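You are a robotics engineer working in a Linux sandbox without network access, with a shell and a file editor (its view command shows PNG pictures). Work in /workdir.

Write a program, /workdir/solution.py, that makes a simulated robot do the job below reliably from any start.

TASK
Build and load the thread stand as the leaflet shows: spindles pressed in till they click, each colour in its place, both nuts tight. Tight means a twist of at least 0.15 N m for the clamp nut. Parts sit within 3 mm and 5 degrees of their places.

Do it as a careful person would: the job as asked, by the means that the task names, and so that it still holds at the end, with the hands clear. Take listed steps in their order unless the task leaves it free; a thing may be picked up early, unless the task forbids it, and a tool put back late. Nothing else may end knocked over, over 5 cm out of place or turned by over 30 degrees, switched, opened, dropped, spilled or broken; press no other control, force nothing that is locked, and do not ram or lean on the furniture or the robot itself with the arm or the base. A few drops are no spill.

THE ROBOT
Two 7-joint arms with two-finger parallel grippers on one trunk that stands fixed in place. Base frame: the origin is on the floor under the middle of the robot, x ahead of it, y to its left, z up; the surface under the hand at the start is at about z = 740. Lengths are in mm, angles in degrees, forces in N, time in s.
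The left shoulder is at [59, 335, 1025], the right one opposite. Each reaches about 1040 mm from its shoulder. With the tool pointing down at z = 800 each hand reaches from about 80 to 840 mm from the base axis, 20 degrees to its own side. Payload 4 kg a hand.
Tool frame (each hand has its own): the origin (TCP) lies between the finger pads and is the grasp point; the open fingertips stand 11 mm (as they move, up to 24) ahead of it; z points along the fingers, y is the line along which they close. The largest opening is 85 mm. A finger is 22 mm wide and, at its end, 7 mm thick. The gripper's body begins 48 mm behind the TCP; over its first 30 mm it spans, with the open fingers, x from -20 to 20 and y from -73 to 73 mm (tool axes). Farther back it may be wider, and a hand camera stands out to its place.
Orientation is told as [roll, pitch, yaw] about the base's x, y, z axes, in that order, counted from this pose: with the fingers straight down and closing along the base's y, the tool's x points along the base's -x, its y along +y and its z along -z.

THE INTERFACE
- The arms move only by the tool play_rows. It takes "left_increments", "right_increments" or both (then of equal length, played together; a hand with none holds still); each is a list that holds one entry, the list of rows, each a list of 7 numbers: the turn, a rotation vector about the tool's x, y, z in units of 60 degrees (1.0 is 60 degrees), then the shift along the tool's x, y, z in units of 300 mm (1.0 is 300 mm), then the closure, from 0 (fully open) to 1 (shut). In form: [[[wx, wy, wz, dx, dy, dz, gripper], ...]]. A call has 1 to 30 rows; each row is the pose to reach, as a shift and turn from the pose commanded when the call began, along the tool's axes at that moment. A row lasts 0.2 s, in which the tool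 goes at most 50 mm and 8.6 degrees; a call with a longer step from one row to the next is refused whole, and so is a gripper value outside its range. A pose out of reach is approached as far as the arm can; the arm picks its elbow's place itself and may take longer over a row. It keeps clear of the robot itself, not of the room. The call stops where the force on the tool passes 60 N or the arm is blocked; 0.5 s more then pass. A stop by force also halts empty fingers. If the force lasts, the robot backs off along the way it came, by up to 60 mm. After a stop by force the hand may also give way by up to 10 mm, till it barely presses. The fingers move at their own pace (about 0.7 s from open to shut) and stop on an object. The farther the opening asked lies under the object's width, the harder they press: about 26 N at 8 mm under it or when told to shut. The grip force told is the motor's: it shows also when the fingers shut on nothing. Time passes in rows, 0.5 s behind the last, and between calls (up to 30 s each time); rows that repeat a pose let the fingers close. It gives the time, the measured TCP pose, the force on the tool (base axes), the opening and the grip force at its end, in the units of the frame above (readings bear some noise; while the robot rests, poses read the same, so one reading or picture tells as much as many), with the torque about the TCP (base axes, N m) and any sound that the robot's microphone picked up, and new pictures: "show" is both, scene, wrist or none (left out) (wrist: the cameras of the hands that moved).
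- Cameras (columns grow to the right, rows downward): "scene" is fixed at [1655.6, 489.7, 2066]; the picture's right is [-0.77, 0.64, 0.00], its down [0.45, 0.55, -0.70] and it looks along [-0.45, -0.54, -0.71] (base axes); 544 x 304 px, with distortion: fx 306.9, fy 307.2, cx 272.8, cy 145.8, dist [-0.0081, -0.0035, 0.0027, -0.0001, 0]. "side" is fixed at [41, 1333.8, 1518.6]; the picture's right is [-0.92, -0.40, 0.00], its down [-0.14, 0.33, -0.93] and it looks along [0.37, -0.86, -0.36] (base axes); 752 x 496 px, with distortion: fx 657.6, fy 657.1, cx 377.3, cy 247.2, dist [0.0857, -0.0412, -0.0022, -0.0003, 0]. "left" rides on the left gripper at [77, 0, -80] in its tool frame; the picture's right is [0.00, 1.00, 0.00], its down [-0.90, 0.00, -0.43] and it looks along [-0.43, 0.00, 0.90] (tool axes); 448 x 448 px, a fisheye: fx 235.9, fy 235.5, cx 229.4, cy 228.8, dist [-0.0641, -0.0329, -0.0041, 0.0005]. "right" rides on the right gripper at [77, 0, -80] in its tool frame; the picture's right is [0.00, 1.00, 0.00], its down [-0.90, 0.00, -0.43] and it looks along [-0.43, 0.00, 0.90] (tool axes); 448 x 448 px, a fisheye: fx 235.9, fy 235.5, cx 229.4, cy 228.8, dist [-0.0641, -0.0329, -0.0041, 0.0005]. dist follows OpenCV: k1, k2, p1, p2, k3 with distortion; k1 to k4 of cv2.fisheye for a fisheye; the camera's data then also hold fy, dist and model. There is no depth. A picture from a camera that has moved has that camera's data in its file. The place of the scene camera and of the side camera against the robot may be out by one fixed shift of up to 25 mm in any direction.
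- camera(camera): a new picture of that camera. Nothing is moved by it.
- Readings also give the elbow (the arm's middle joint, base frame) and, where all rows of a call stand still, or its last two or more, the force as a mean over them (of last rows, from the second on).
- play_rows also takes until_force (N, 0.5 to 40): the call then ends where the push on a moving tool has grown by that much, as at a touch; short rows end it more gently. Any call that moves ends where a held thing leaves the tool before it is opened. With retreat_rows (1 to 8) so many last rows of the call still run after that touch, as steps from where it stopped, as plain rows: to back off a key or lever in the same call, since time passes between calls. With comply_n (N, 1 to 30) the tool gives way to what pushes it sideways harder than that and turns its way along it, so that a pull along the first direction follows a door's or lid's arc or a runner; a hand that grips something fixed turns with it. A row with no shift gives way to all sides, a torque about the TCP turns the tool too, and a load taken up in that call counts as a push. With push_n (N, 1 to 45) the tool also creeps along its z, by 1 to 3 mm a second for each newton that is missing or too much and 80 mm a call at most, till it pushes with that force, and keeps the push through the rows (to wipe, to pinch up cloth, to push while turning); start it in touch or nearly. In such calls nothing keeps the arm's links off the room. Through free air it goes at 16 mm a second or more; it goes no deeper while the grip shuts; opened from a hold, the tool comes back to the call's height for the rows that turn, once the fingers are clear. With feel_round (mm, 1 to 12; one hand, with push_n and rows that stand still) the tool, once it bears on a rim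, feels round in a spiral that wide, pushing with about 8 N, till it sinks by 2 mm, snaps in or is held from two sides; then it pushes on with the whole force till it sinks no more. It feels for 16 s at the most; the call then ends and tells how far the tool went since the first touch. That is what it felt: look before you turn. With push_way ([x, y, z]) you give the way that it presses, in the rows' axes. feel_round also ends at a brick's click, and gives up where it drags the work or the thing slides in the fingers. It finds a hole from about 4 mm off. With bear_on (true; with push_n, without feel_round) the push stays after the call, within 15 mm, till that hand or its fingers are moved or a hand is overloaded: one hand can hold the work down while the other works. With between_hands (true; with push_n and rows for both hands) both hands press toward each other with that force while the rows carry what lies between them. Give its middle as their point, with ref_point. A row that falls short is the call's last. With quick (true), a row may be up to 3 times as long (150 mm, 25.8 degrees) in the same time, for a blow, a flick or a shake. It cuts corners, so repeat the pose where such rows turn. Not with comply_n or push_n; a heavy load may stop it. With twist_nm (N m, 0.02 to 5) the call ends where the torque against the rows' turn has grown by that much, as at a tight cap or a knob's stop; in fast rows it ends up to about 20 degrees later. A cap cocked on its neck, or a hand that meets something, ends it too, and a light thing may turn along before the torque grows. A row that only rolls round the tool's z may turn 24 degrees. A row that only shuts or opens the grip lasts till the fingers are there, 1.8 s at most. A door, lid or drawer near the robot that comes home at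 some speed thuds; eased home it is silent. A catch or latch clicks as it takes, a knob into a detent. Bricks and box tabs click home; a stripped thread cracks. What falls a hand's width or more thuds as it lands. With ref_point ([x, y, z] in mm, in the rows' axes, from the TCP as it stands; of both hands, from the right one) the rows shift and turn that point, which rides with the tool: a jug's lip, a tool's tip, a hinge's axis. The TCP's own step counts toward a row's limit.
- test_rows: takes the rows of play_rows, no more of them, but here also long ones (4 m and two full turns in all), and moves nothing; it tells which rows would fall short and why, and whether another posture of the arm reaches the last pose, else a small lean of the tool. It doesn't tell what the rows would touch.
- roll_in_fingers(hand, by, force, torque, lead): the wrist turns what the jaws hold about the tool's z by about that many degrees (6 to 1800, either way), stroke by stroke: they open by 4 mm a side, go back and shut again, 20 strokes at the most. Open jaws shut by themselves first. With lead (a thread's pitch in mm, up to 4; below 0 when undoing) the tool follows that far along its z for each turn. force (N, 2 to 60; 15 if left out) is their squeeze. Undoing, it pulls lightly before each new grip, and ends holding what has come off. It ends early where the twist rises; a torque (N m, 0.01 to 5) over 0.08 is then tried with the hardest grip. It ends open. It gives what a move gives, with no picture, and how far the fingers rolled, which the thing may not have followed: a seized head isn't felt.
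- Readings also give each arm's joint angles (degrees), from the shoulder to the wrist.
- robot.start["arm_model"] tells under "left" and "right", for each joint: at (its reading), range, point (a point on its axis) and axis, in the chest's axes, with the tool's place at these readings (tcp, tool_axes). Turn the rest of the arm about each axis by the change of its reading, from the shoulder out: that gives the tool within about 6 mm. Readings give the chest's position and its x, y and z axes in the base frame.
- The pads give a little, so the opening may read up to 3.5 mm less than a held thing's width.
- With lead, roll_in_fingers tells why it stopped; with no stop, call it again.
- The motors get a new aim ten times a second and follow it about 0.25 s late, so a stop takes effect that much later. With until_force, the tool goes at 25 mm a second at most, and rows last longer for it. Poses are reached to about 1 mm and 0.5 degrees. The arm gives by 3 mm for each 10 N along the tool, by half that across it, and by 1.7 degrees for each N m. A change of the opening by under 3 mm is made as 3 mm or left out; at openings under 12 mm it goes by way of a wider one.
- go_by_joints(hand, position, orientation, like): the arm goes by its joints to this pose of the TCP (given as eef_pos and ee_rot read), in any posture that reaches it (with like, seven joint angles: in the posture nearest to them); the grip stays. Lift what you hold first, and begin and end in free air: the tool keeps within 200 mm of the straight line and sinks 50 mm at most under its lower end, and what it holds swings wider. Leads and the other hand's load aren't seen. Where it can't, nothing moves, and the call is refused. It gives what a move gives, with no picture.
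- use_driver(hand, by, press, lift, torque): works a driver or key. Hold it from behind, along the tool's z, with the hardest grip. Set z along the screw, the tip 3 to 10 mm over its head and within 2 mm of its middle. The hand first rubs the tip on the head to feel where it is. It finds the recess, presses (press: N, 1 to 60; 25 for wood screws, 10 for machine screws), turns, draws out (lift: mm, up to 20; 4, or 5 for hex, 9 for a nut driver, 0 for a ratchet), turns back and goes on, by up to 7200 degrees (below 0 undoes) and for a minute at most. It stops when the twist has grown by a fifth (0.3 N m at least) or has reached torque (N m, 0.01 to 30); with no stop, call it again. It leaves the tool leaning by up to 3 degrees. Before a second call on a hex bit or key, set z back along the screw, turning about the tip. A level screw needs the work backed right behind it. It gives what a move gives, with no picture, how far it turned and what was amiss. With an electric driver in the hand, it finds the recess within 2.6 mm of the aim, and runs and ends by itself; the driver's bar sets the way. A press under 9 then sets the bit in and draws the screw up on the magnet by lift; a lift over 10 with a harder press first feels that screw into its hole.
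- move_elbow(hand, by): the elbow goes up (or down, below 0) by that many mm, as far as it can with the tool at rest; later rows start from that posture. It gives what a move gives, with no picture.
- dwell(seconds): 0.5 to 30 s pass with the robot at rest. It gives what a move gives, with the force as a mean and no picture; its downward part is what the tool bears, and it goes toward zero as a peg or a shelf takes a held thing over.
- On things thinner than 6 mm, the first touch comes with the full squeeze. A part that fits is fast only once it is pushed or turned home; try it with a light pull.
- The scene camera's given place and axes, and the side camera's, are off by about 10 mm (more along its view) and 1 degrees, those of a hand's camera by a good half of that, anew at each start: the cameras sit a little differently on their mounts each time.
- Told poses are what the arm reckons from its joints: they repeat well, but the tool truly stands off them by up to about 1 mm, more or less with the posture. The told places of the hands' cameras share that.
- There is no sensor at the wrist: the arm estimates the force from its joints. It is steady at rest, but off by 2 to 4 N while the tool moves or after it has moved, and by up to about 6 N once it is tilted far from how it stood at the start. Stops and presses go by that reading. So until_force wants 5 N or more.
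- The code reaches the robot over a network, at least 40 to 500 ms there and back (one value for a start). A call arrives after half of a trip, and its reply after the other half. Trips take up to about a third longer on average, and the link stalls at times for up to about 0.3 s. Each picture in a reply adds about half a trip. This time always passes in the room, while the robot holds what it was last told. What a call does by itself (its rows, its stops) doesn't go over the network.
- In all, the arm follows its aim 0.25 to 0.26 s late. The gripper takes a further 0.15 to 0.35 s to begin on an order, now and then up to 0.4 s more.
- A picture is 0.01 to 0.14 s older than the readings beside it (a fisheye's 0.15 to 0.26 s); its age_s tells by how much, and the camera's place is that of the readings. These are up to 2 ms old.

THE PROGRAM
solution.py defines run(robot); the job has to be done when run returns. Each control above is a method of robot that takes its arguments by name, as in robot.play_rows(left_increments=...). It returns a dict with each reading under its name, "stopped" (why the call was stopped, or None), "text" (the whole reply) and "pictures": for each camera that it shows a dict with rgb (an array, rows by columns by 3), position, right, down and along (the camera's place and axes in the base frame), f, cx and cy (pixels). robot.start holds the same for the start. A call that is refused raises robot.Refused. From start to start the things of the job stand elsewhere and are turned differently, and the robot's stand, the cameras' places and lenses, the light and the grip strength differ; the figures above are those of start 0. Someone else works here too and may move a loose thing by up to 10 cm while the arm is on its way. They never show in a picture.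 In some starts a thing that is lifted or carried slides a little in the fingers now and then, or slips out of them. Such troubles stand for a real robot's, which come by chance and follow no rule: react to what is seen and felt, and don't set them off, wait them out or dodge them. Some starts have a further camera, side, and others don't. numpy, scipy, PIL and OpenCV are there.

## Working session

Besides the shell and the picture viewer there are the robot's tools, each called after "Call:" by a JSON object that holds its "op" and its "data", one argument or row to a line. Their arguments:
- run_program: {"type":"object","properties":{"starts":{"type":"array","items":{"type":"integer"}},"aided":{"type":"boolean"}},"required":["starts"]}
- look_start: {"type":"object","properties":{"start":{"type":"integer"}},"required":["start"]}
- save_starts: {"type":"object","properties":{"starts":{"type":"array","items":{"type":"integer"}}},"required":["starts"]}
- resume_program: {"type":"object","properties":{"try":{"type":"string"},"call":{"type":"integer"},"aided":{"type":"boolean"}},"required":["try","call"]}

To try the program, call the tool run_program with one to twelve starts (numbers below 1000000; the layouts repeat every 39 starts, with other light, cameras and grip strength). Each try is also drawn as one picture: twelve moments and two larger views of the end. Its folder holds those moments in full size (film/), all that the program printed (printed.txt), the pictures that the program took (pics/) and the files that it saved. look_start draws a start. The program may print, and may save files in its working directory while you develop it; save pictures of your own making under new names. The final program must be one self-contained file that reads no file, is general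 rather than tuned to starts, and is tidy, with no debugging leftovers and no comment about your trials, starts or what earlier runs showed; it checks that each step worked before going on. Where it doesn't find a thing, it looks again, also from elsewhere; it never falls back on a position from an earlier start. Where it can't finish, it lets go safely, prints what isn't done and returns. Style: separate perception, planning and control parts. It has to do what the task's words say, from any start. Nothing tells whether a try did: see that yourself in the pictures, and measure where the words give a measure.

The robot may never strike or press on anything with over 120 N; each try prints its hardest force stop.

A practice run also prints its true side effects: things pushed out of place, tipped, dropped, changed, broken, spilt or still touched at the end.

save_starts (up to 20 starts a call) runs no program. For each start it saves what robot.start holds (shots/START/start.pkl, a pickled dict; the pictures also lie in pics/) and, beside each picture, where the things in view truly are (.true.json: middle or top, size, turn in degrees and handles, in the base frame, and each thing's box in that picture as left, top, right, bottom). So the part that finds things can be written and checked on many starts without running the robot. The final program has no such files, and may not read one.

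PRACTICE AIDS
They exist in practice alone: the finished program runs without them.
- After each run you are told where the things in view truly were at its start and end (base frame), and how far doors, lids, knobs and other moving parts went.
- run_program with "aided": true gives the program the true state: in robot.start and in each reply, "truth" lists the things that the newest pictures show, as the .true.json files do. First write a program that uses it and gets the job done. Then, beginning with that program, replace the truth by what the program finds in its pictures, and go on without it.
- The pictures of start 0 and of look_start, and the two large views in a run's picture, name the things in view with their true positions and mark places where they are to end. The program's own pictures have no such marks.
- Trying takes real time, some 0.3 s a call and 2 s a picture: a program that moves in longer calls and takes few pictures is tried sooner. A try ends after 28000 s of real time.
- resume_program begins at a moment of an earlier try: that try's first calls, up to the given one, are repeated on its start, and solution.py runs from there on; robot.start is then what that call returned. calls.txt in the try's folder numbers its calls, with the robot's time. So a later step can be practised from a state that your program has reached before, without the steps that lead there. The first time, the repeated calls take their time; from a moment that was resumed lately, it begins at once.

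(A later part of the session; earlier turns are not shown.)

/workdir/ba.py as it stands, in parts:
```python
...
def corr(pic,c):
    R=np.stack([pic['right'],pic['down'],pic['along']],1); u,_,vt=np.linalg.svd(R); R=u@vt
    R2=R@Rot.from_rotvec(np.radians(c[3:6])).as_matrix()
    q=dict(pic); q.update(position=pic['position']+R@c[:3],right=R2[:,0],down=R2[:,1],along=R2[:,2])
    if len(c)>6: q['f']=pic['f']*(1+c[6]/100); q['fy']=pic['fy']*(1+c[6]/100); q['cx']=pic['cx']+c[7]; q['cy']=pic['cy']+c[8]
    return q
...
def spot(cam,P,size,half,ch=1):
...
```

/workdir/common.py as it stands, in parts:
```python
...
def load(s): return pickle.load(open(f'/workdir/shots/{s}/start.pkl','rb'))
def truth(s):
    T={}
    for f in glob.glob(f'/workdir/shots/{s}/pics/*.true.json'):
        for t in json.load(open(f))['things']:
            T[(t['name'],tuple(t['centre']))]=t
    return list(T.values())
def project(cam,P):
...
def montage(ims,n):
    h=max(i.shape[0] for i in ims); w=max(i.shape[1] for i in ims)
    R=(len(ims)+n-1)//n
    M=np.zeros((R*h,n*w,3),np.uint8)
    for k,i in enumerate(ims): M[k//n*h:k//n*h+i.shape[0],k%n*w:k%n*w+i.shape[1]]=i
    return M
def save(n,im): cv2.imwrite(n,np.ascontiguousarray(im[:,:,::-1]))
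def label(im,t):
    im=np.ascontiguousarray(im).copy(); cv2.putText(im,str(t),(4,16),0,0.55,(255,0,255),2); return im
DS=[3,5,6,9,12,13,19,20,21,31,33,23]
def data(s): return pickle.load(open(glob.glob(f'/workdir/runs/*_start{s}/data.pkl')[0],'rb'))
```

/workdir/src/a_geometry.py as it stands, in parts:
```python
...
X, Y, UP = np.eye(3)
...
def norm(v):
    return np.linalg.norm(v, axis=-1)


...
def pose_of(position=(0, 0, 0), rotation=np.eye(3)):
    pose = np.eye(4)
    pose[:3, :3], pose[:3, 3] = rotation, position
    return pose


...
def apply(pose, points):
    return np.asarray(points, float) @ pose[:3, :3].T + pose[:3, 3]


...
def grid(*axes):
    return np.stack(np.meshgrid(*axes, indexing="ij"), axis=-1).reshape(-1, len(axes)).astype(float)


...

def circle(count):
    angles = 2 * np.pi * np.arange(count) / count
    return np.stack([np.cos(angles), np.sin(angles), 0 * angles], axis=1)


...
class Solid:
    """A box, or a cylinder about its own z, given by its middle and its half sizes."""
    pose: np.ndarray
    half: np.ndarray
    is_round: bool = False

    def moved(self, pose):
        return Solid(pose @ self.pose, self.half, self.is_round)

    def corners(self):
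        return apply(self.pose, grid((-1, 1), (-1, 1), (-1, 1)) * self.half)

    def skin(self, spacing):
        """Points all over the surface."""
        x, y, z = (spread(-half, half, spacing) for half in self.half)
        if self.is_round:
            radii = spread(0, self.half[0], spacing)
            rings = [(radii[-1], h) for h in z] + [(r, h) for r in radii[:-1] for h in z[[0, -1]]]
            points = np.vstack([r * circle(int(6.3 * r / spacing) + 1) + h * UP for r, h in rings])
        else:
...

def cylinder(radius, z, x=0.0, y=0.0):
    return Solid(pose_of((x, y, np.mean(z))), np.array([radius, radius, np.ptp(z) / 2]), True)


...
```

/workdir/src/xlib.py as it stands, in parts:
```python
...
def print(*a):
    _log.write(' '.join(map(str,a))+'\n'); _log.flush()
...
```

```bash
cd /workdir && cat common.py ba.py mock0.py; ls runs; ls runs/013_start3; cat start0/pics/000_scene.true.json 2>/dev/null | head -50; ls start0 start0/pics shots/0 shots/0/pics
```

```text
import pickle,cv2,json,glob,numpy as np
def load(s): return pickle.load(open(f'/workdir/shots/{s}/start.pkl','rb'))
def truth(s):
    T={}
    for f in glob.glob(f'/workdir/shots/{s}/pics/*.true.json'):
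        for t in json.load(open(f))['things']:
            T[(t['name'],tuple(t['centre']))]=t
    return list(T.values())
def project(cam,P):
    P=np.asarray(P,float); d=P-np.asarray(cam['position'])
    x=d@np.asarray(cam['right']); y=d@np.asarray(cam['down']); z=d@np.asarray(cam['along'])
    k=np.asarray(cam['dist'])
    if cam['model']=='fisheye':
        r=np.hypot(x,y)+1e-9; th=np.arctan2(r,z); t2=th*th
        td=th*(1+t2*(k[0]+t2*(k[1]+t2*(k[2]+t2*k[3]))))
        u=td*x/r; v=td*y/r
        u=np.where(th>1.2,1e3,u)
    else:
        a=x/z;b=y/z;r2=a*a+b*b; g=1+r2*(k[0]+r2*(k[1]+r2*k[4]))
        u=a*g+2*k[2]*a*b+k[3]*(r2+2*a*a); v=b*g+k[2]*(r2+2*b*b)+2*k[3]*a*b
    return np.stack([u*cam['f']+cam['cx'],v*cam['fy']+cam['cy']],-1)
def ortho(cam,x0,x1,y0,y1,z,res=1.0):
    xs=np.arange(x1,x0,-res); ys=np.arange(y1,y0,-res)
    X,Y=np.meshgrid(xs,ys,indexing='ij')
    uv=project(cam,np.stack([X,Y,np.full_like(X,z)],-1)).astype(np.float32)
    return cv2.remap(np.ascontiguousarray(cam['rgb']),uv[...,0],uv[...,1],cv2.INTER_CUBIC)
def montage(ims,n):
    h=max(i.shape[0] for i in ims); w=max(i.shape[1] for i in ims)
    R=(len(ims)+n-1)//n
    M=np.zeros((R*h,n*w,3),np.uint8)
    for k,i in enumerate(ims): M[k//n*h:k//n*h+i.shape[0],k%n*w:k%n*w+i.shape[1]]=i
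    return M
def save(n,im): cv2.imwrite(n,np.ascontiguousarray(im[:,:,::-1]))
def label(im,t):
    im=np.ascontiguousarray(im).copy(); cv2.putText(im,str(t),(4,16),0,0.55,(255,0,255),2); return im
DS=[3,5,6,9,12,13,19,20,21,31,33,23]
def data(s): return pickle.load(open(glob.glob(f'/workdir/runs/*_start{s}/data.pkl')[0],'rb'))
from common import *
from scipy.spatial.transform import Rotation as Rot
from scipy.optimize import least_squares
from scipy import ndimage as ndi
def corr(pic,c):
    R=np.stack([pic['right'],pic['down'],pic['along']],1); u,_,vt=np.linalg.svd(R); R=u@vt
    R2=R@Rot.from_rotvec(np.radians(c[3:6])).as_matrix()
    q=dict(pic); q.update(position=pic['position']+R@c[:3],right=R2[:,0],down=R2[:,1],along=R2[:,2])
    if len(c)>6: q['f']=pic['f']*(1+c[6]/100); q['fy']=pic['fy']*(1+c[6]/100); q['cx']=pic['cx']+c[7]; q['cy']=pic['cy']+c[8]
    return q
def patch(cam,P,half,res):
    a=np.arange(-half,half+1e-6,res); X,Y=np.meshgrid(a,a,indexing='ij')
    Q=np.stack([X+P[0],Y+P[1],np.full_like(X,P[2])],-1)
    uv=project(cam,Q).astype(np.float32)
    return cv2.remap(cam['rgb'].astype(np.float32),uv[...,0],uv[...,1],cv2.INTER_LINEAR),Q,uv
def spot(cam,P,size,half,ch=1):
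    im,Q,uv=patch(cam,P,half,0.25)
    if (np.hypot(uv[...,0]-cam['cx'],uv[...,1]-cam['cy'])>215).any(): return None
    g=im[...,ch]; bg=np.percentile(g,70); m=g<bg*0.55
    L,n=ndi.label(m); best=None
    for k in range(1,n+1):
        b=L==k
        if b[0].any() or b[-1].any() or b[:,0].any() or b[:,-1].any(): continue
        A=b.sum()/16
        if 0.6*size<A<1.5*size:
            ring=ndi.binary_dilation(b,iterations=12)&~ndi.binary_dilation(b,iterations=8)
            bg=np.median(g[ring]); w=np.clip((0.75*bg-g)/(0.3*bg),0,1)*ndi.binary_dilation(b,iterations=8)
            c=(Q*w[...,None]).sum((0,1))/w.sum()
            if best is None or np.linalg.norm(c-P)<np.linalg.norm(best[0]-P): best=(c,w.sum()/16)
    return best
def plane(cam,O,U,V,hu,hv,res,grid=5,gam=0.6):
    a=np.arange(-hu,hu,res); b=np.arange(hv,-hv,-res); A,B=np.meshgrid(a,b)
    P=np.array(O)+A[...,None]*np.array(U)+B[...,None]*np.array(V)
    uv=project(cam,P).astype(np.float32)
    im=cv2.remap(cam['rgb'],uv[...,0],uv[...,1],cv2.INTER_CUBIC); im=(255*(im/255.)**gam).astype(np.uint8)
    if grid:
      for k in range(-200,201,grid):
        u=int(round((k+hu)/res)); v=int(round((hv-k)/res)); c=(255,0,0) if k==0 else (0,255,255) if k%10 else (255,255,0)
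        if 0<=u<im.shape[1]: im[::5,u]=c
        if 0<=v<im.shape[0]: im[v,::5]=c
    return im
def facing(cam,O,a):
    a=np.array(a,float); a/=np.linalg.norm(a); u=np.cross(np.array(O)-cam['position'],a); return u/np.linalg.norm(u),a
import sys,os,time
from common import *
os.chdir('/workdir/tmp'); sys.path.insert(0,'/workdir')
import solution as S
class Robot:
    class Refused(Exception): pass
    def __init__(s,n):
        s.start=load(n); s.start['truth']=truth(n); s.o={k:v for k,v in s.start.items() if k!='pictures'}
        s.m={h:S.ArmModel(s.start,h) for h in S.HANDS}; s.q={h:np.array(s.o[h+'_joint angles']) for h in S.HANDS}; s.T={h:s.m[h].forward(s.q[h])[0] for h in S.HANDS}; s.o['time']=0; s.gbj=0
    def out(s,h):
        T=s.T[h]; s.o[h+'_eef_pos']=T[:3,3]; s.o[h+'_ee_rot']=S.Rotation.from_matrix(T[:3,:3]@S.TOOL_DOWN).as_euler('xyz',degrees=True); s.o[h+'_joint angles']=s.q[h]; s.o['text']=''; return dict(s.o)
    def play_rows(s,**kw):
        h='left' if 'left_increments' in kw else 'right'; T0=s.T[h]; rows=kw[h+'_increments'][0]; assert 1<=len(rows)<=30
        for r in rows:
            T=S.nudged(T0,np.r_[np.array(r[3:6])*300,np.array(r[:3])*60]); d=S.inverse(s.T[h])@T; v=S.turn_vector(d)
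            assert S.norm(d[:3,3])<=50 and (S.norm(v)<=8.6 or S.norm(v[:2])<0.1),(d,v)
            s.T[h]=T; s.q[h]=s.m[h].settle(s.q[h],T); s.o['time']+=0.2
        s.o['time']+=0.7; return s.out(h)
    def go_by_joints(s,hand,position,orientation,like):
        s.q[hand]=np.array(like); s.T[hand]=s.m[hand].forward(s.q[hand])[0]; s.gbj+=1; return s.out(hand)
    def camera(s,camera): return {'pictures':{camera:None}}
for n in map(int,sys.argv[1:]):
    r=Robot(n); t=time.time(); S.run(r); print(n,r.o['time'],r.gbj,time.time()-t)
003_start0
004_start0
005_start0
006_start0
007_start0
008_start0
009_start0
010_start0
011_start0
012_start0
013_start12
013_start13
013_start19
013_start20
013_start21
013_start23
013_start3
013_start31
013_start33
013_start5
013_start6
013_start9
calls.txt
data.pkl
film
film.png
log.txt
pics
printed.txt
solution.py
shots/0:
pics
start.pkl

shots/0/pics:
000_left.json
000_left.png
000_left.true.json
000_right.json
000_right.png
000_right.true.json
000_scene.json
000_scene.png
000_scene.true.json
000_side.json
000_side.png
000_side.true.json

start0:
pics

start0/pics:
000_left.json
000_left.png
000_right.json
000_right.png
000_scene.json
000_scene.png
000_side.json
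000_side.png
```

View /workdir/start0/pics/000_side.png

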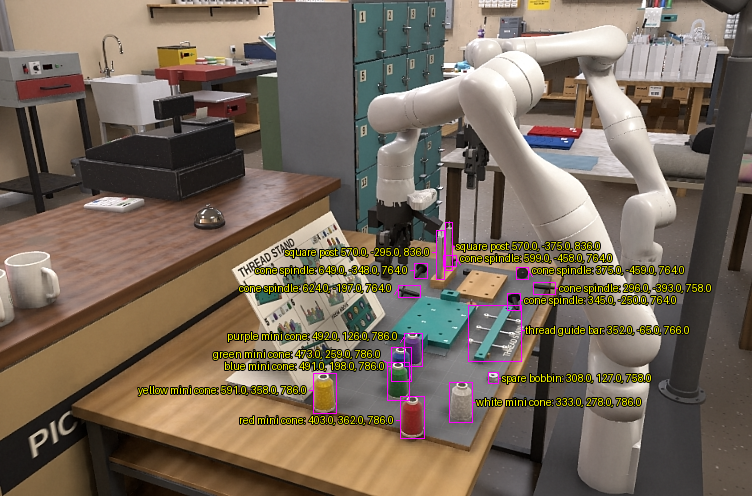

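```bash
cd /workdir && python3 -c "
from common import *
d=data(3)
ims=[label(s['pic']['rgb'],s['hand'][0]+' '+s['tag']) for s in d['shots']]
save('v/a.png',montage([cv2.resize(i,(400,400),interpolation=cv2.INTER_AREA) for i in ims],5))
for t in truth(3): print(t)
"
```

```text
{'name': 'red mini cone', 'centre': [397.0, 197.0, 786.0], 'size': [44.0, 42.0, 68.0], 'yaw': 28.0, 'tilt': 0, 'foot_top_z': [752.0, 820.0], 'box': [275, 129, 310, 158]}
{'name': 'yellow mini cone', 'centre': [573.0, 133.0, 786.0], 'size': [44.0, 42.0, 68.0], 'yaw': -131.0, 'tilt': 0, 'foot_top_z': [752.0, 820.0], 'box': [238, 223, 263, 257]}
{'name': 'blue mini cone', 'centre': [310.0, 309.0, 786.0], 'size': [44.0, 42.0, 68.0], 'yaw': -59.0, 'tilt': 0, 'foot_top_z': [752.0, 820.0], 'box': [330, 88, 372, 124]}
{'name': 'green mini cone', 'centre': [560.0, 219.0, 786.0], 'size': [44.0, 42.0, 68.0], 'yaw': 89.0, 'tilt': 0, 'foot_top_z': [752.0, 820.0], 'box': [283, 217, 311, 251]}
{'name': 'white mini cone', 'centre': [468.0, 128.0, 786.0], 'size': [44.0, 42.0, 68.0], 'yaw': 50.0, 'tilt': 0, 'foot_top_z': [752.0, 820.0], 'box': [237, 168, 263, 200]}
{'name': 'purple mini cone', 'centre': [551.0, 332.0, 786.0], 'size': [44.0, 42.0, 68.0], 'yaw': 163.0, 'tilt': 0, 'foot_top_z': [752.0, 820.0], 'box': [335, 214, 363, 245]}
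{'name': 'square post', 'centre': [570.0, -295.0, 836.0], 'size': [14.0, 14.0, 169.0], 'yaw': -90.0, 'tilt': 0, 'foot_top_z': [752.0, 921.0], 'box': [31, 232, 70, 277]}
{'name': 'square post', 'centre': [570.0, -375.0, 836.0], 'size': [14.0, 14.0, 169.0], 'yaw': -90.0, 'tilt': 0, 'foot_top_z': [752.0, 921.0], 'box': [17, 231, 51, 273]}
{'name': 'thread guide bar', 'centre': [352.0, -65.0, 766.0], 'size': [284.0, 92.0, 8.0], 'yaw': -90.0, 'tilt': 0, 'foot_top_z': [762.0, 770.0], 'box': [72, 89, 219, 159]}
{'name': 'spare bobbin', 'centre': [480.0, 360.0, 758.0], 'size': [21.0, 20.0, 12.0], 'yaw': 124.0, 'tilt': 0, 'foot_top_z': [752.0, 763.0], 'box': [356, 187, 368, 199]}
{'name': 'cone spindle', 'centre': [388.0, -275.0, 770.0], 'size': [34.0, 33.0, 59.0], 'yaw': 146.0, 'tilt': 86, 'foot_top_z': [751.0, 789.0], 'box': [47, 144, 70, 171]}
{'name': 'cone spindle', 'centre': [467.0, -428.0, 771.0], 'size': [34.0, 33.0, 59.0], 'yaw': 127.0, 'tilt': 84, 'foot_top_z': [751.0, 790.0], 'box': [24, 187, 37, 209]}
{'name': 'cone spindle', 'centre': [571.0, -438.0, 764.0], 'size': [34.0, 33.0, 59.0], 'yaw': 161.0, 'tilt': 106, 'foot_top_z': [740.0, 788.0], 'box': [31, 226, 42, 238]}
{'name': 'cone spindle', 'centre': [640.0, -136.0, 764.0], 'size': [34.0, 33.0, 59.0], 'yaw': 80.0, 'tilt': 106, 'foot_top_z': [740.0, 788.0], 'box': [117, 250, 133, 272]}
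{'name': 'cone spindle', 'centre': [286.0, -387.0, 759.0], 'size': [34.0, 33.0, 59.0], 'yaw': -146.0, 'tilt': 121, 'foot_top_z': [729.0, 788.0], 'box': [27, 120, 46, 144]}
{'name': 'cone spindle', 'centre': [398.0, -443.0, 764.0], 'size': [34.0, 33.0, 59.0], 'yaw': -95.0, 'tilt': 106, 'foot_top_z': [740.0, 788.0], 'box': [22, 160, 34, 187]}
```

View /workdir/v/a.png

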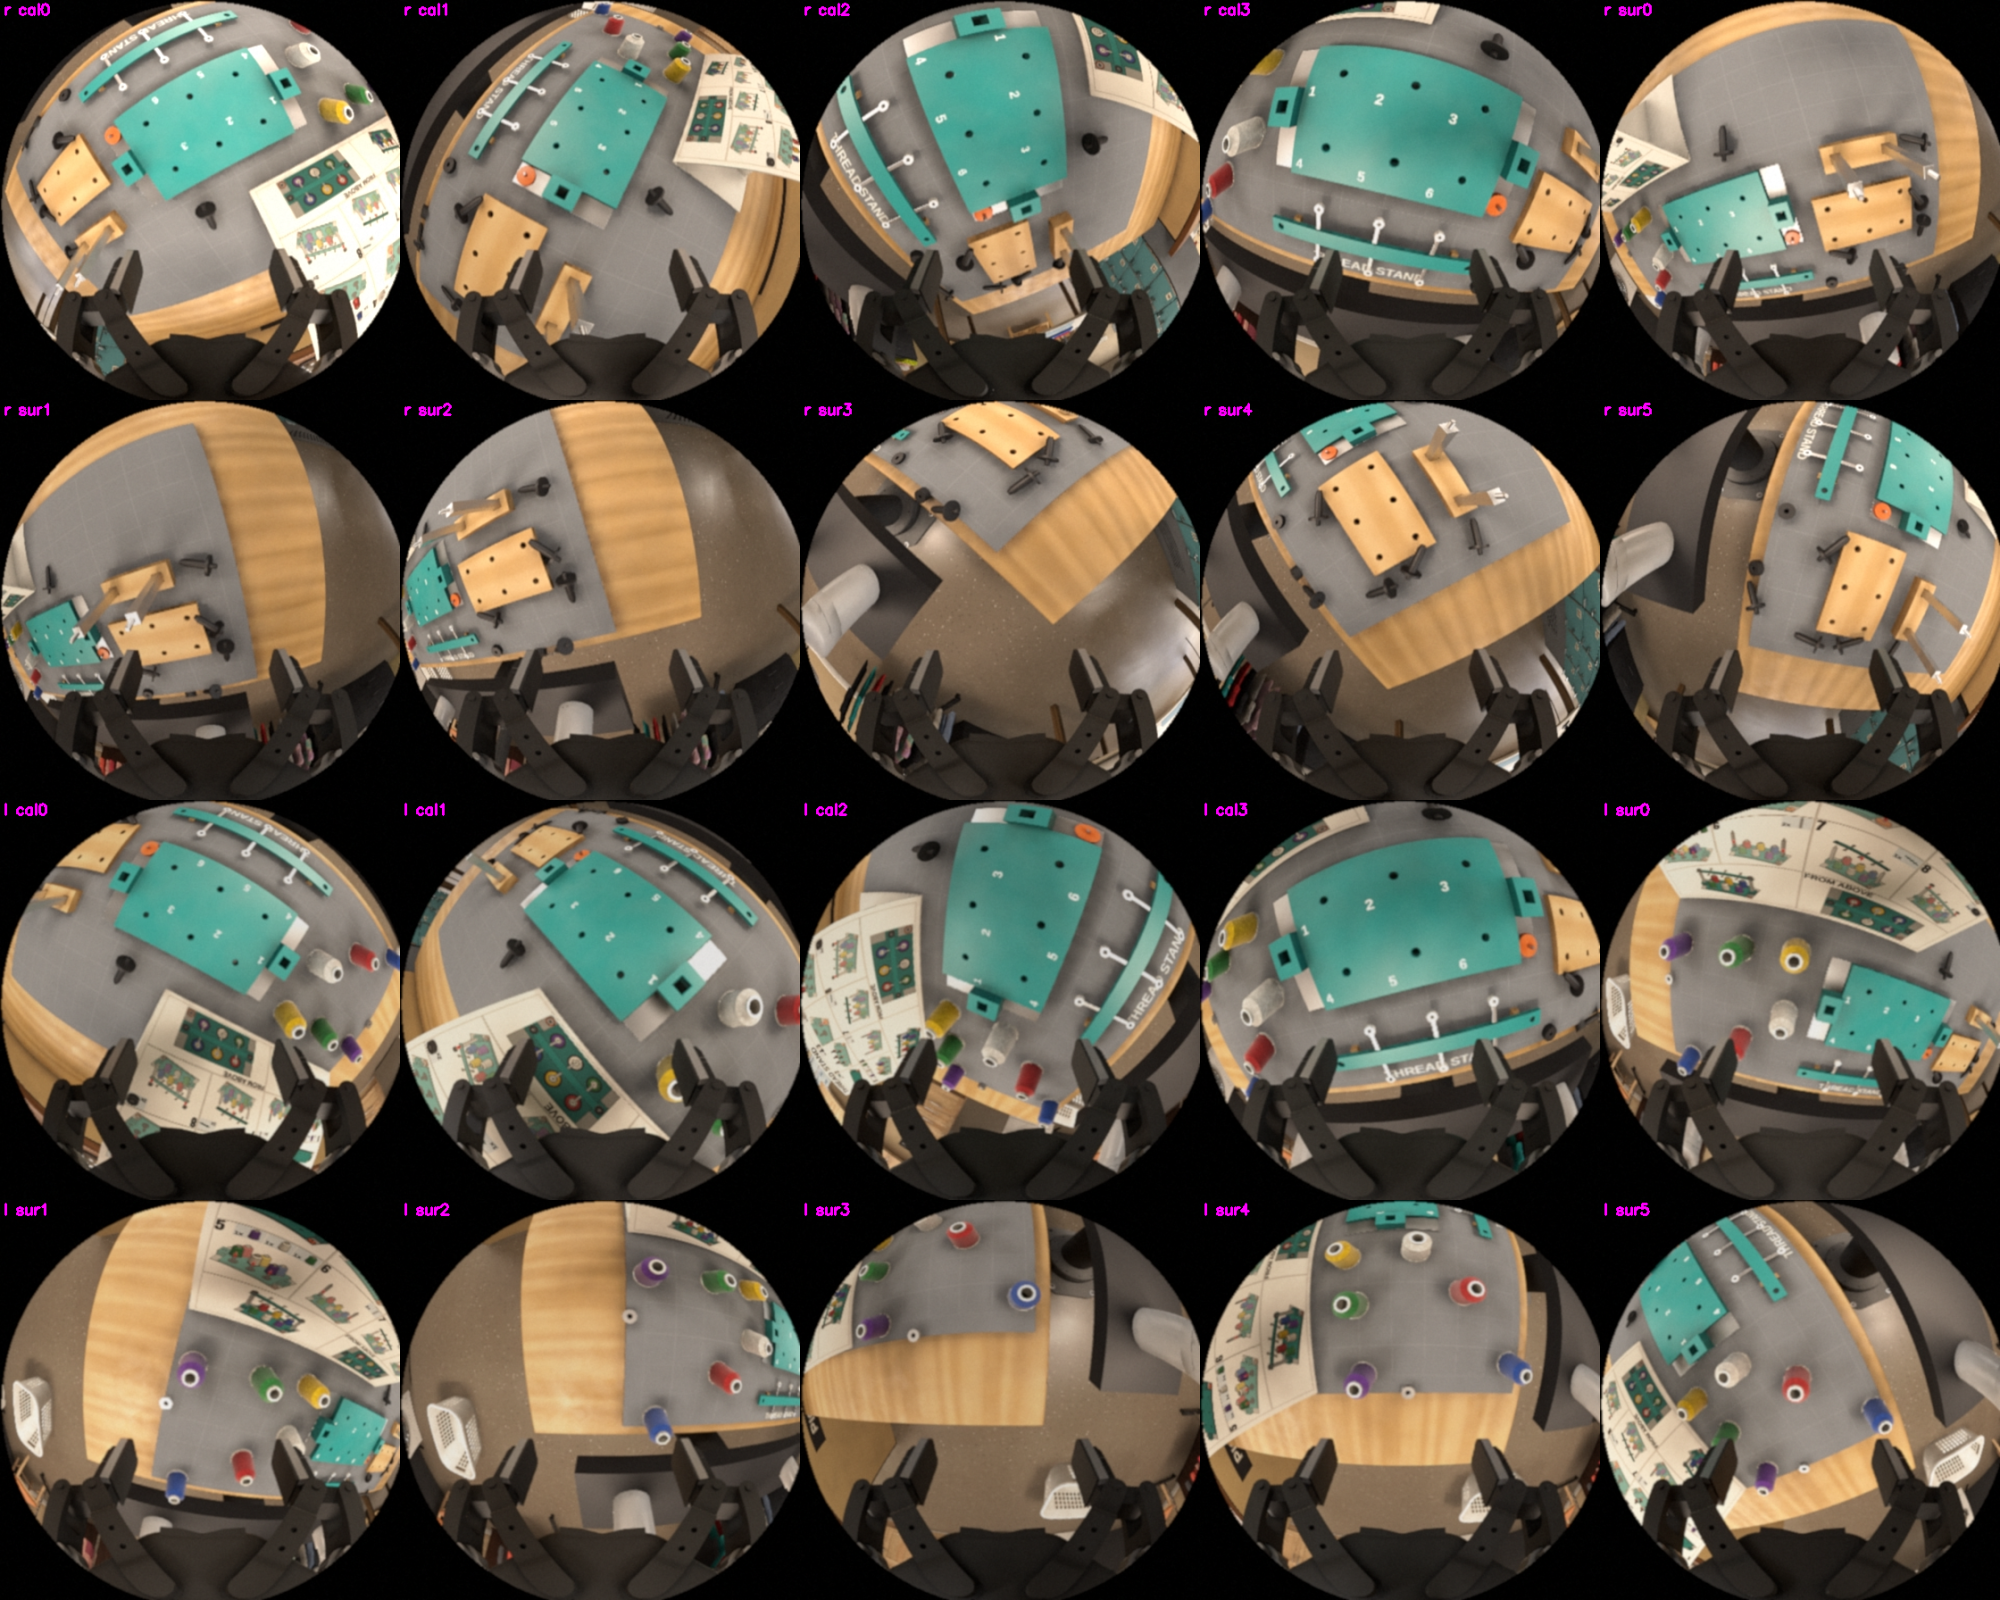

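```bash
cd /workdir && cat > t1.py <<'E'
from common import *
ims=[];ims2=[]
for s in DS:
    d=data(s); T=truth(s); C=d['C']
    out=[]
    for sh in d['shots']:
        a=np.stack(np.meshgrid(np.arange(-200,200,10),np.arange(-400,420,10),[-18],indexing='ij'),-1).reshape(-1,3)+C
        uv=project(sh['pic'],a); ok=(np.hypot(uv[:,0]-sh['pic']['cx'],uv[:,1]-sh['pic']['cy'])<190)&(uv[:,1]<270)
        c=sh['pic']['rgb'][uv[ok,1].astype(int),uv[ok,0].astype(int)].astype(float)
        g=c[(np.ptp(c,axis=1)/c.max(1).clip(1))<0.2]
        out.append(np.median(g,0) if len(g)>20 else np.zeros(3))
    out=np.array(out)
    print(s,'R',out[:10,1].astype(int),np.median(out[:10],0),'L',out[10:,1].astype(int),np.median(out[10:],0))
    for name,L in (('spare bobbin',ims),('white mini cone',ims2)):
        b=[t for t in T if t['name']==name][0]; P=np.array(b['centre'])
        sc=[]
        for sh in d['shots']:
            uv=project(sh['pic'],P); 
            if np.hypot(uv[0]-sh['pic']['cx'],uv[1]-sh['pic']['cy'])<170 and uv[1]<280: sc.append((np.linalg.norm(P-sh['pic']['position']),sh,uv))
        sc.sort(key=lambda x:x[0])
        for _,sh,uv in (sc+sc)[:3 if name[0]=='s' else 1]:
            r=28 if name[0]=='s' else 45
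            L.append(label(cv2.resize(cv2.getRectSubPix(sh['pic']['rgb'],(2*r,2*r),tuple(map(float,uv))),(160,160),interpolation=cv2.INTER_CUBIC),f"{s} t{b['tilt']}"))
save('v/a.png',montage(ims+ims2,12))
E
python3 t1.py
python3 - <<'E'
import sys; sys.path.insert(0,'/workdir')
from common import *
import pickle
off=pickle.load(open('/workdir/off.pkl','rb'))
for s in range(39):
    T=truth(s); st=load(s)
    print(s,off[s],[(t['name'].split()[0][:3]+t['name'].split()[-1][:3],int(t['tilt']),int(t['centre'][2])) for t in T if t['tilt']>3 and 'spindle' not in t['name']], sorted(int(t['tilt']) for t in T if 'spindle' in t['name'] and t['tilt']!=106), np.round(st['left_eef_pos']).astype(int),np.round(st['right_eef_pos']).astype(int))
E
```

```text
3 R [152 128 124 127 140 129 131 144 135 143] [142.  133.  124.5] L [131 128 111 125 126 125 131 116 125 130] [134.   125.75 117.  ]
5 R [143 134 121 139 148 137 134 127 131 136] [149.5  135.   128.25] L [137 139 126 144 138 125 150 145 130 141] [147.5 138.5 132.5]
6 R [183 161 142 179 150 174 151 159 162 167] [168.5  161.75 153.5 ] L [164 152 137 140 164 163 163 161 154 156] [168.  158.5 151. ]
9 R [158 143 144 149 137 132 136 151 148 131] [144.75 143.5  140.  ] L [134 132 128 137 138 124 146 131 131 148] [138. 133. 125.]
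12 R [140 143 126 147 153 148 124 142 133 146] [144.5 142.5 136.5] L [143 137 104 130 127 134 124 126 127 124] [141.5 127.  117.5]
13 R [167 147 148 162 148 176 165 161 159 156] [170.  160.  148.5] L [137 132 127 136 136 132 135 138 143 132] [145.75 135.75 129.5 ]
19 R [127 112  97 103 108 121 100 105 107  99] [107.5 106.  102.5] L [144 157 130 131 132 144 139 139 145 132] [147.  139.  133.5]
20 R [131 134 112 123 123 138 142 124 132 116] [132.75 127.75 124.  ] L [155 154 147 148 147 135 152 149 137 144] [156.5 147.5 141.5]
21 R [154 150 150 161 160 148 148 154 149 137] [156.5 150.  141.5] L [155 152 135 151 140 140 168 153 155 148] [159.  151.5 143.5]
31 R [163 180 151 174 165 168 170 165 157 166] [169.  165.5 159.5] L [163 169 149 151 163 163 153 159 168 151] [165.  161.  150.5]
33 R [152 153 134 132 149 140 162 145 139 143] [148.  144.  137.5] L [130 126 108 110 122 120 125 120 119 113] [130.   120.25 110.5 ]
23 R [145 136 122 134 124 131 121 125 129 123] [134.  127.  123.5] L [134 135 131 137 129 120 131 126 124 131] [138. 131. 126.]
0 [0. 0. 0.] [] [90] [ 509  190 1004] [ 473 -270 1077]
1 [50.  0.  0.] [('redcon', 94, 759)] [] [ 495  224 1052] [ 468 -276 1021]
2 [100.   0.   0.] [('whicon', 94, 759)] [] [ 429  168 1075] [ 471 -270 1026]
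3 [0. 0. 0.] [] [84, 86, 121] [ 450   96 1070] [ 460 -390 1102]
4 [100. 100.   0.] [] [90] [ 490  236 1042] [ 491 -233 1044]
5 [  0. -50.   0.] [('whicon', 94, 759), ('spabob', 44, 751)] [84, 124] [ 539   72 1056] [ 538 -370 1006]
6 [ 0. 50.  0.] [('redcon', 94, 759), ('purcon', 94, 759)] [85] [ 470  273 1042] [ 503 -205 1026]
7 [100.  50.   0.] [] [86] [ 511  183 1036] [ 472 -270 1079]
8 [ 50. 150.   0.] [] [81, 86] [ 495  383 1080] [ 443 -122 1097]
9 [ 50. 100.   0.] [] [83] [ 494  226 1009] [ 422 -182 1104]
10 [  0. 100.   0.] [] [90] [ 464  283 1054] [ 447 -107 1079]
11 [-50.  50.   0.] [] [] [ 519  161 1029] [ 459 -291 1100]
12 [ 0. 50.  0.] [('spabob', 90, 750)] [82, 121] [ 492  231 1053] [ 490 -235  995]
13 [ 50. 150.   0.] [('spabob', 39, 751)] [82, 83] [ 451  304 1059] [ 373  -49 1038]
14 [100. 100.   0.] [('redcon', 94, 759)] [] [ 474  264 1083] [ 442 -128 1096]
15 [-50. 100.   0.] [] [111, 121] [ 493  323 1033] [ 514 -174 1043]
16 [-50.   0.   0.] [('grecon', 94, 759)] [86] [ 534  101 1000] [ 571 -400 1005]
17 [50.  0.  0.] [('spabob', 90, 750)] [80, 83] [ 512  181 1020] [ 487 -242 1011]
18 [ 50. -50.   0.] [] [84] [ 376   29 1043] [ 433 -328 1090]
19 [  0. -50.   0.] [('grecon', 94, 759), ('purcon', 94, 759)] [] [ 449  100 1099] [ 495 -460 1017]
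20 [ 50. 100.   0.] [('grecon', 94, 759)] [0, 82] [ 460  350 1073] [ 520 -158 1010]
21 [100.  50.   0.] [] [39] [ 484  247 1041] [ 522 -152 1037]
22 [  0. -50.   0.] [('whicon', 94, 759)] [82] [ 524  145 1007] [ 468 -277 1055]
23 [150. -50.   0.] [('whicon', 94, 759)] [85] [ 451   87 1078] [ 468 -277 1020]
24 [ 0. 50.  0.] [] [85] [ 513  178 1019] [ 510 -188 1029]
25 [50. 50.  0.] [('blucon', 94, 759)] [] [ 522  273 1034] [ 424 -179 1100]
26 [-50. 150.   0.] [('redcon', 94, 759)] [] [ 462  354 1096] [ 452  -83 1052]
27 [100.  50.   0.] [('blucon', 94, 759)] [] [ 474  265 1084] [ 434 -152 1088]
28 [50. 50.  0.] [] [85] [ 412  205 1083] [ 499 -214  999]
29 [100. 150.   0.] [] [84] [ 440  383 1058] [ 447 -109 1084]
30 [100. 100.   0.] [] [81, 90, 107] [ 480  254 1089] [ 441 -132 1083]
31 [100.   0.   0.] [('blucon', 94, 759)] [] [ 429  167 1086] [ 371 -686 1022]
32 [150.  50.   0.] [('redcon', 94, 759)] [] [ 488  240 1032] [ 446 -114 1070]
33 [100.  50.   0.] [('whicon', 94, 759)] [84] [ 407  215 1091] [ 517 -168 1017]
34 [50.  0.  0.] [] [81] [ 453   80 1092] [ 476 -359 1000]
35 [ 50. -50.   0.] [] [] [ 522  152 1009] [ 472 -270 1049]
36 [100. -50.   0.] [] [39] [ 449   96 1039] [ 463 -284 1049]
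37 [100. 150.   0.] [] [] [ 467  278 1047] [ 524 -145 1017]
38 [ 50. 150.   0.] [] [83] [ 465  281 1021] [ 449  -98 1070]
```

View /workdir/v/a.png

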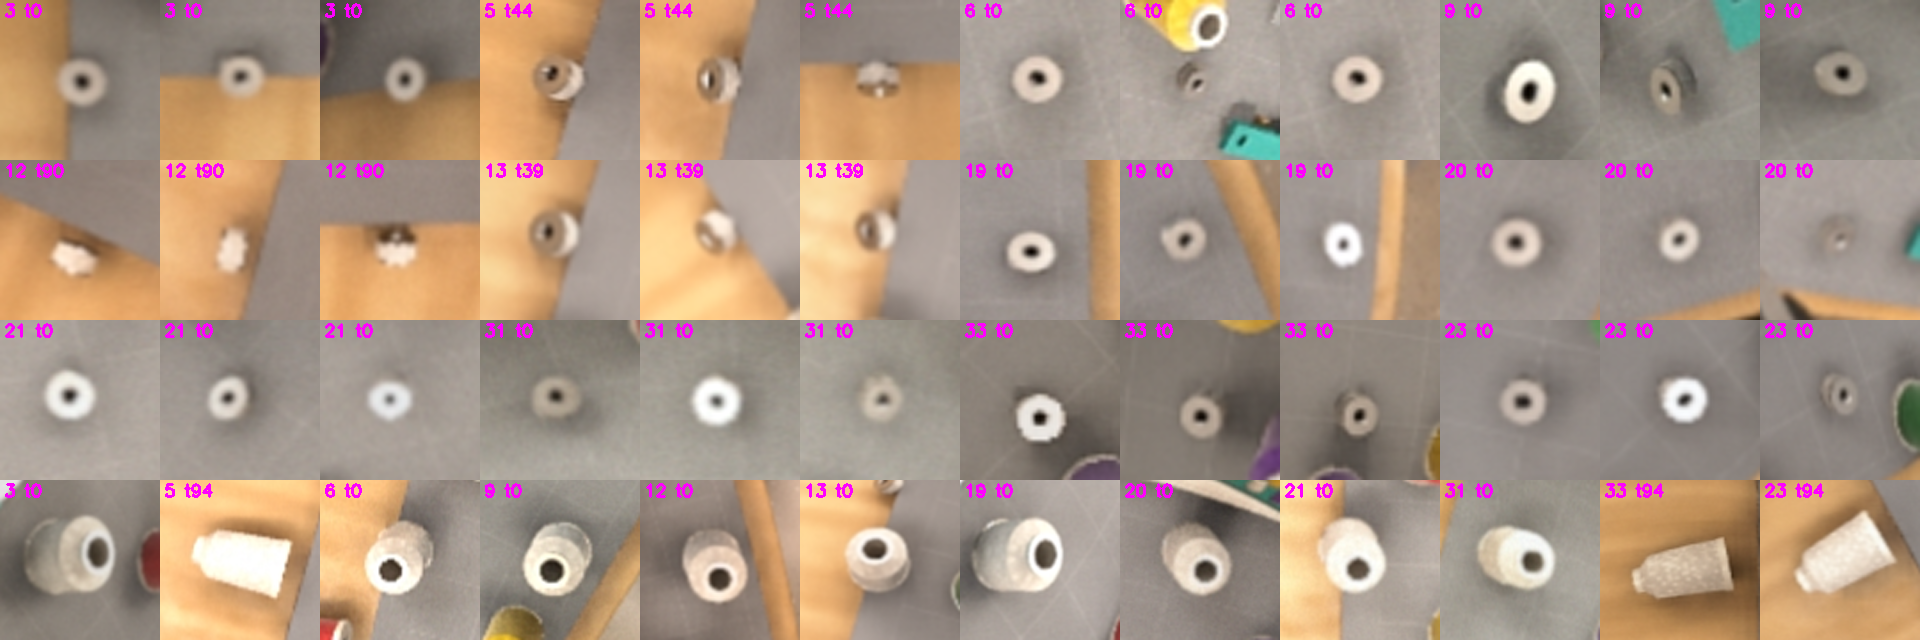

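```bash
cd /workdir && python3 - <<'E'
import re
p='src/a_geometry.py'; s=open(p).read()
s=s.replace('''    """A box, or a cylinder about its own z, given by its middle and its half sizes."""
    pose: np.ndarray
    half: np.ndarray
    is_round: bool = False

    def moved(self, pose):
        return Solid(pose @ self.pose, self.half, self.is_round)

    def corners(self):
        return apply(self.pose, grid((-1, 1), (-1, 1), (-1, 1)) * self.half)
''','''    """A box, or a round body about its own z, given by its middle and its half sizes.

    A round body has a radius at either end; only its outline heeds the smaller one.
    """
    pose: np.ndarray
    half: np.ndarray
    radii: tuple = ()

    def moved(self, pose):
        return Solid(pose @ self.pose, self.half, self.radii)

    def corners(self):
        return apply(self.pose, grid((-1, 1), (-1, 1), (-1, 1)) * self.half)

    def vertices(self):
        if not self.radii:
            return self.corners()
        rings = [radius * circle(32) + end * self.half[2] * UP for radius, end in zip(self.radii, (-1, 1))]
        return apply(self.pose, np.vstack(rings))
''')
s=s.replace('self.is_round','self.radii')
s=s.replace('''def cylinder(radius, z, x=0.0, y=0.0):
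    return Solid(pose_of((x, y, np.mean(z))), np.array([radius, radius, np.ptp(z) / 2]), True)
''','''def cylinder(radius, z, x=0.0, y=0.0, top_radius=None):
    radii = (radius, radius if top_radius is None else top_radius)
    return Solid(pose_of((x, y, np.mean(z))), np.array([max(radii), max(radii), np.ptp(z) / 2]), radii)
''')
s=s.replace('''def circle(count):''','''def ramp(value, none, full):
    """Rises from 0 to 1 as the value goes from none to full."""
    return np.clip((value - none) / (full - none), 0, 1)


def circle(count):''')
open(p,'w').write(s)
E
cat > t2.py <<'E'
# stand details from start-0 calibrated data using the old blob BA
from ba import *
import sys
def ba(s,full=False,zsig=100):
    d=data(s); C=d['C'].astype(float); H=np.array([[x,y,0] for x in(-40,40) for y in(-72,0,72)],float)
    x=np.zeros(22)
    def unpack(x): 
        return {'left':x[0:9],'right':x[9:18]}, Rot.from_euler('z',x[21],degrees=True).as_matrix(), C+x[18:21]
    for it in range(3):
        m,R,c=unpack(x); obs=[]
        for sh in d['shots']:
            if not sh['tag'].startswith('cal'): continue
            cam=corr(sh['pic'],m[sh['hand']])
            for h in H:
                b=spot(cam,R@h+c,50,22 if it==0 else 10)
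                if b: obs.append((sh,h,project(cam,b[0])))
        def res(x):
            m,R,c=unpack(x); r=[project(corr(sh['pic'],m[sh['hand']]),R@h+c)-uv for sh,h,uv in obs]
            sig=np.array([5,5,5,1,1,1]+([2,5,5] if full else [1e-3]*3))
            return np.r_[np.ravel(r),0.5*x[:9]/sig,0.5*x[9:18]/sig,x[20]/zsig]
        o=least_squares(res,x,loss='soft_l1'); x=o.x
    r=o.fun[:2*len(obs)]
    return x,len(obs),r.std()
if __name__=='__main__':
  np.set_printoptions(precision=2,suppress=True,linewidth=200)
  out={}
  for s in DS:
    x,n,r=ba(s); out[s]=x; print(s,n,round(r,2),x[:6],x[9:15],x[18:])
    x,n,r=ba(s,True); print('   full',round(r,2),x[6:9],x[15:18],x[18:])
  pickle.dump(out,open('cal12.pkl','wb'))
E
time python3 t2.py
```

```text
3 44 0.17 [ 1.28  2.59 -7.66 -0.01 -0.42 -0.01] [ -1.27  -4.98 -14.02   0.21   0.35   0.39] [ 0.05 -0.64 -0.83 -0.07]
   full 0.17 [-0.67  0.72  0.2 ] [-0.05  0.28  1.19] [ 0.04 -0.64 -0.82 -0.1 ]
5 48 0.15 [ 0.45 -0.8   0.58 -0.2  -0.03  0.33] [ -0.5    1.73 -17.18  -0.01   0.14  -0.2 ] [ 0.62 -0.13 -1.03  0.14]
   full 0.15 [-0.15  0.7   0.37] [-0.66  0.72  0.06] [ 0.62 -0.14 -1.02  0.12]
6 48 0.22 [-0.33  0.85 -2.56 -0.09  0.32  0.03] [ 2.7  -0.22 -7.22 -0.45  0.19  0.06] [-0.09  1.06 -1.21 -0.48]
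   full 0.22 [-0.29  0.17 -0.37] [-0.64  0.17  0.38] [-0.08  1.06 -1.19 -0.53]
9 48 0.27 [-0.2  -3.72  5.36 -0.44  0.24  0.38] [ 5.32  1.17 -5.14 -0.92  0.25 -0.43] [ 0.71  0.27 -0.62  0.05]
   full 0.27 [-0.11  1.28 -0.61] [-0.41  0.84 -0.75] [ 0.73  0.26 -0.62  0.05]
12 45 0.36 [ 9.6  -0.48 -3.54  0.88 -1.48  0.53] [ -6.55  -5.05 -11.37  -0.8    0.21   0.83] [-0.54 -0.12 -1.58 -0.11]
   full 0.35 [0.14 0.01 2.08] [-0.17 -0.87  0.09] [-0.55 -0.13 -1.59 -0.11]
13 48 0.29 [-0.74  2.21 -3.48 -0.23  0.57  0.17] [ 2.16 -1.26  8.82 -0.89  0.52  0.37] [ 0.05  0.45 -1.29 -0.21]
   full 0.28 [ 0.06 -0.37  0.08] [-0.01 -0.12  0.49] [ 0.04  0.46 -1.29 -0.23]
19 46 0.17 [  0.67   1.57 -15.35  -0.18   0.55  -0.04] [ 1.6   2.07 -1.22 -0.79  0.22  0.42] [ 0.63 -0.31 -0.85  0.05]
   full 0.16 [-1.35  0.03 -1.05] [-0.27  0.56  0.21] [ 0.63 -0.28 -0.8   0.08]
20 46 0.22 [-1.23 -1.59 -4.91 -0.51  0.36  0.24] [-2.58 -2.43  3.64 -0.46  0.61 -0.11] [ 1.08  0.74 -1.03  0.28]
   full 0.21 [-0.8   0.24 -1.14] [0.23 0.24 0.97] [ 1.07  0.75 -1.01  0.27]
21 46 0.18 [ 4.09  0.07 -0.84 -0.56  0.3  -0.07] [5.28 0.09 8.39 0.17 1.04 0.33] [ 0.97  0.15 -1.16  0.38]
   full 0.18 [-0.09  0.26 -0.33] [ 0.36 -0.18  1.04] [ 0.97  0.16 -1.16  0.36]
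31 46 0.21 [ 1.59  0.61 -0.14 -0.08 -0.22 -0.23] [-2.97  3.97  2.76  0.39  0.53 -0.02] [ 1.15  0.55 -0.84  0.5 ]
   full 0.19 [-0.33  1.63 -0.16] [0.53 0.61 2.14] [ 1.15  0.57 -0.86  0.46]
33 46 0.37 [-4.11 -6.17 -7.49 -0.12  0.5   0.56] [ 1.52  6.8   3.14 -0.11 -0.17  0.06] [ 1.38  0.47 -0.72 -0.22]
   full 0.36 [-1.51 -0.26 -2.12] [0.21 1.13 0.94] [ 1.37  0.5  -0.65 -0.2 ]
23 48 0.17 [-2.21 -2.33 -1.17 -0.68  0.09  0.64] [-4.25 -2.17 -4.2   0.11  0.07 -0.85] [-0.97  0.3  -1.65  0.06]
   full 0.16 [0.23 0.34 0.44] [0.1  0.5  1.25] [-0.99  0.3  -1.65  0.04]
real	0m24.311s
user	0m22.893s
sys	0m1.464s
```

```bash
cd /workdir && cat > t3.py <<'E'
from ba import *
cal=pickle.load(open('cal12.pkl','rb'))
def cams(s):
    d=data(s); x=cal[s]; m={'left':x[0:9],'right':x[9:18]}
    S=np.eye(4); S[:3,:3]=Rot.from_euler('z',x[21],degrees=True).as_matrix(); S[:3,3]=d['C']+x[18:21]*[1,1,0]
    return [corr(sh['pic'],m[sh['hand']]) for sh in d['shots']],S
def fused(s,x0,x1,y0,y1,z,res,cs=None,S=None):
    if cs is None: cs,S=cams(s)
    X,Y=np.meshgrid(np.arange(x1,x0,-res),np.arange(y1,y0,-res),indexing='ij')
    P=np.stack([X,Y,np.full_like(X,z)],-1)@S[:3,:3].T+S[:3,3]
    A=0;W=1e-20
    for c in cs:
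        uv=project(c,P).astype(np.float32); ok=(np.hypot(uv[...,0]-c['cx'],uv[...,1]-c['cy'])<205)&(uv[...,1]<270)
        w=ok/np.linalg.norm(P-c['position'],axis=-1)**6
        A=A+w[...,None]*cv2.remap(c['rgb'],uv[...,0],uv[...,1],cv2.INTER_CUBIC); W=W+w
    return A/W[...,None]
def gridded(im,x1,y1,res,step):
    im=np.ascontiguousarray(im.clip(0,255).astype(np.uint8))
    for k in range(-700,701,step):
        v=int(round((x1-k)/res)); u=int(round((y1-k)/res))
        if 0<=v<im.shape[0]: im[v,::6]=(255,0,0); cv2.putText(im,str(k),(0,v),0,0.4,(255,255,255),1)
        if 0<=u<im.shape[1]: im[::6,u]=(255,0,0); cv2.putText(im,str(k),(u,10),0,0.4,(255,255,255),1)
    return im
if __name__=='__main__':
    CS={s:cams(s) for s in DS}
    def avg(x0,x1,y0,y1,z,res,step): return gridded(np.median([fused(s,x0,x1,y0,y1,z,res,*CS[s]) for s in DS],0),x1,y1,res,step)
    save('v/a.png',avg(-300,400,-650,650,-18,0.8,50))
    save('v/b.png',montage([avg(-85,85,-155,-95,15,0.2,10),avg(-85,85,95,155,15,0.2,10),avg(-85,85,-155,-95,-6,0.2,10),avg(-85,85,-155,-95,0,0.2,10),avg(-235,-65,-155,-55,0,0.2,10)],5))
E
time python3 t3.py
```

```text
real	1m10.194s
user	1m3.656s
sys	0m10.716s
```

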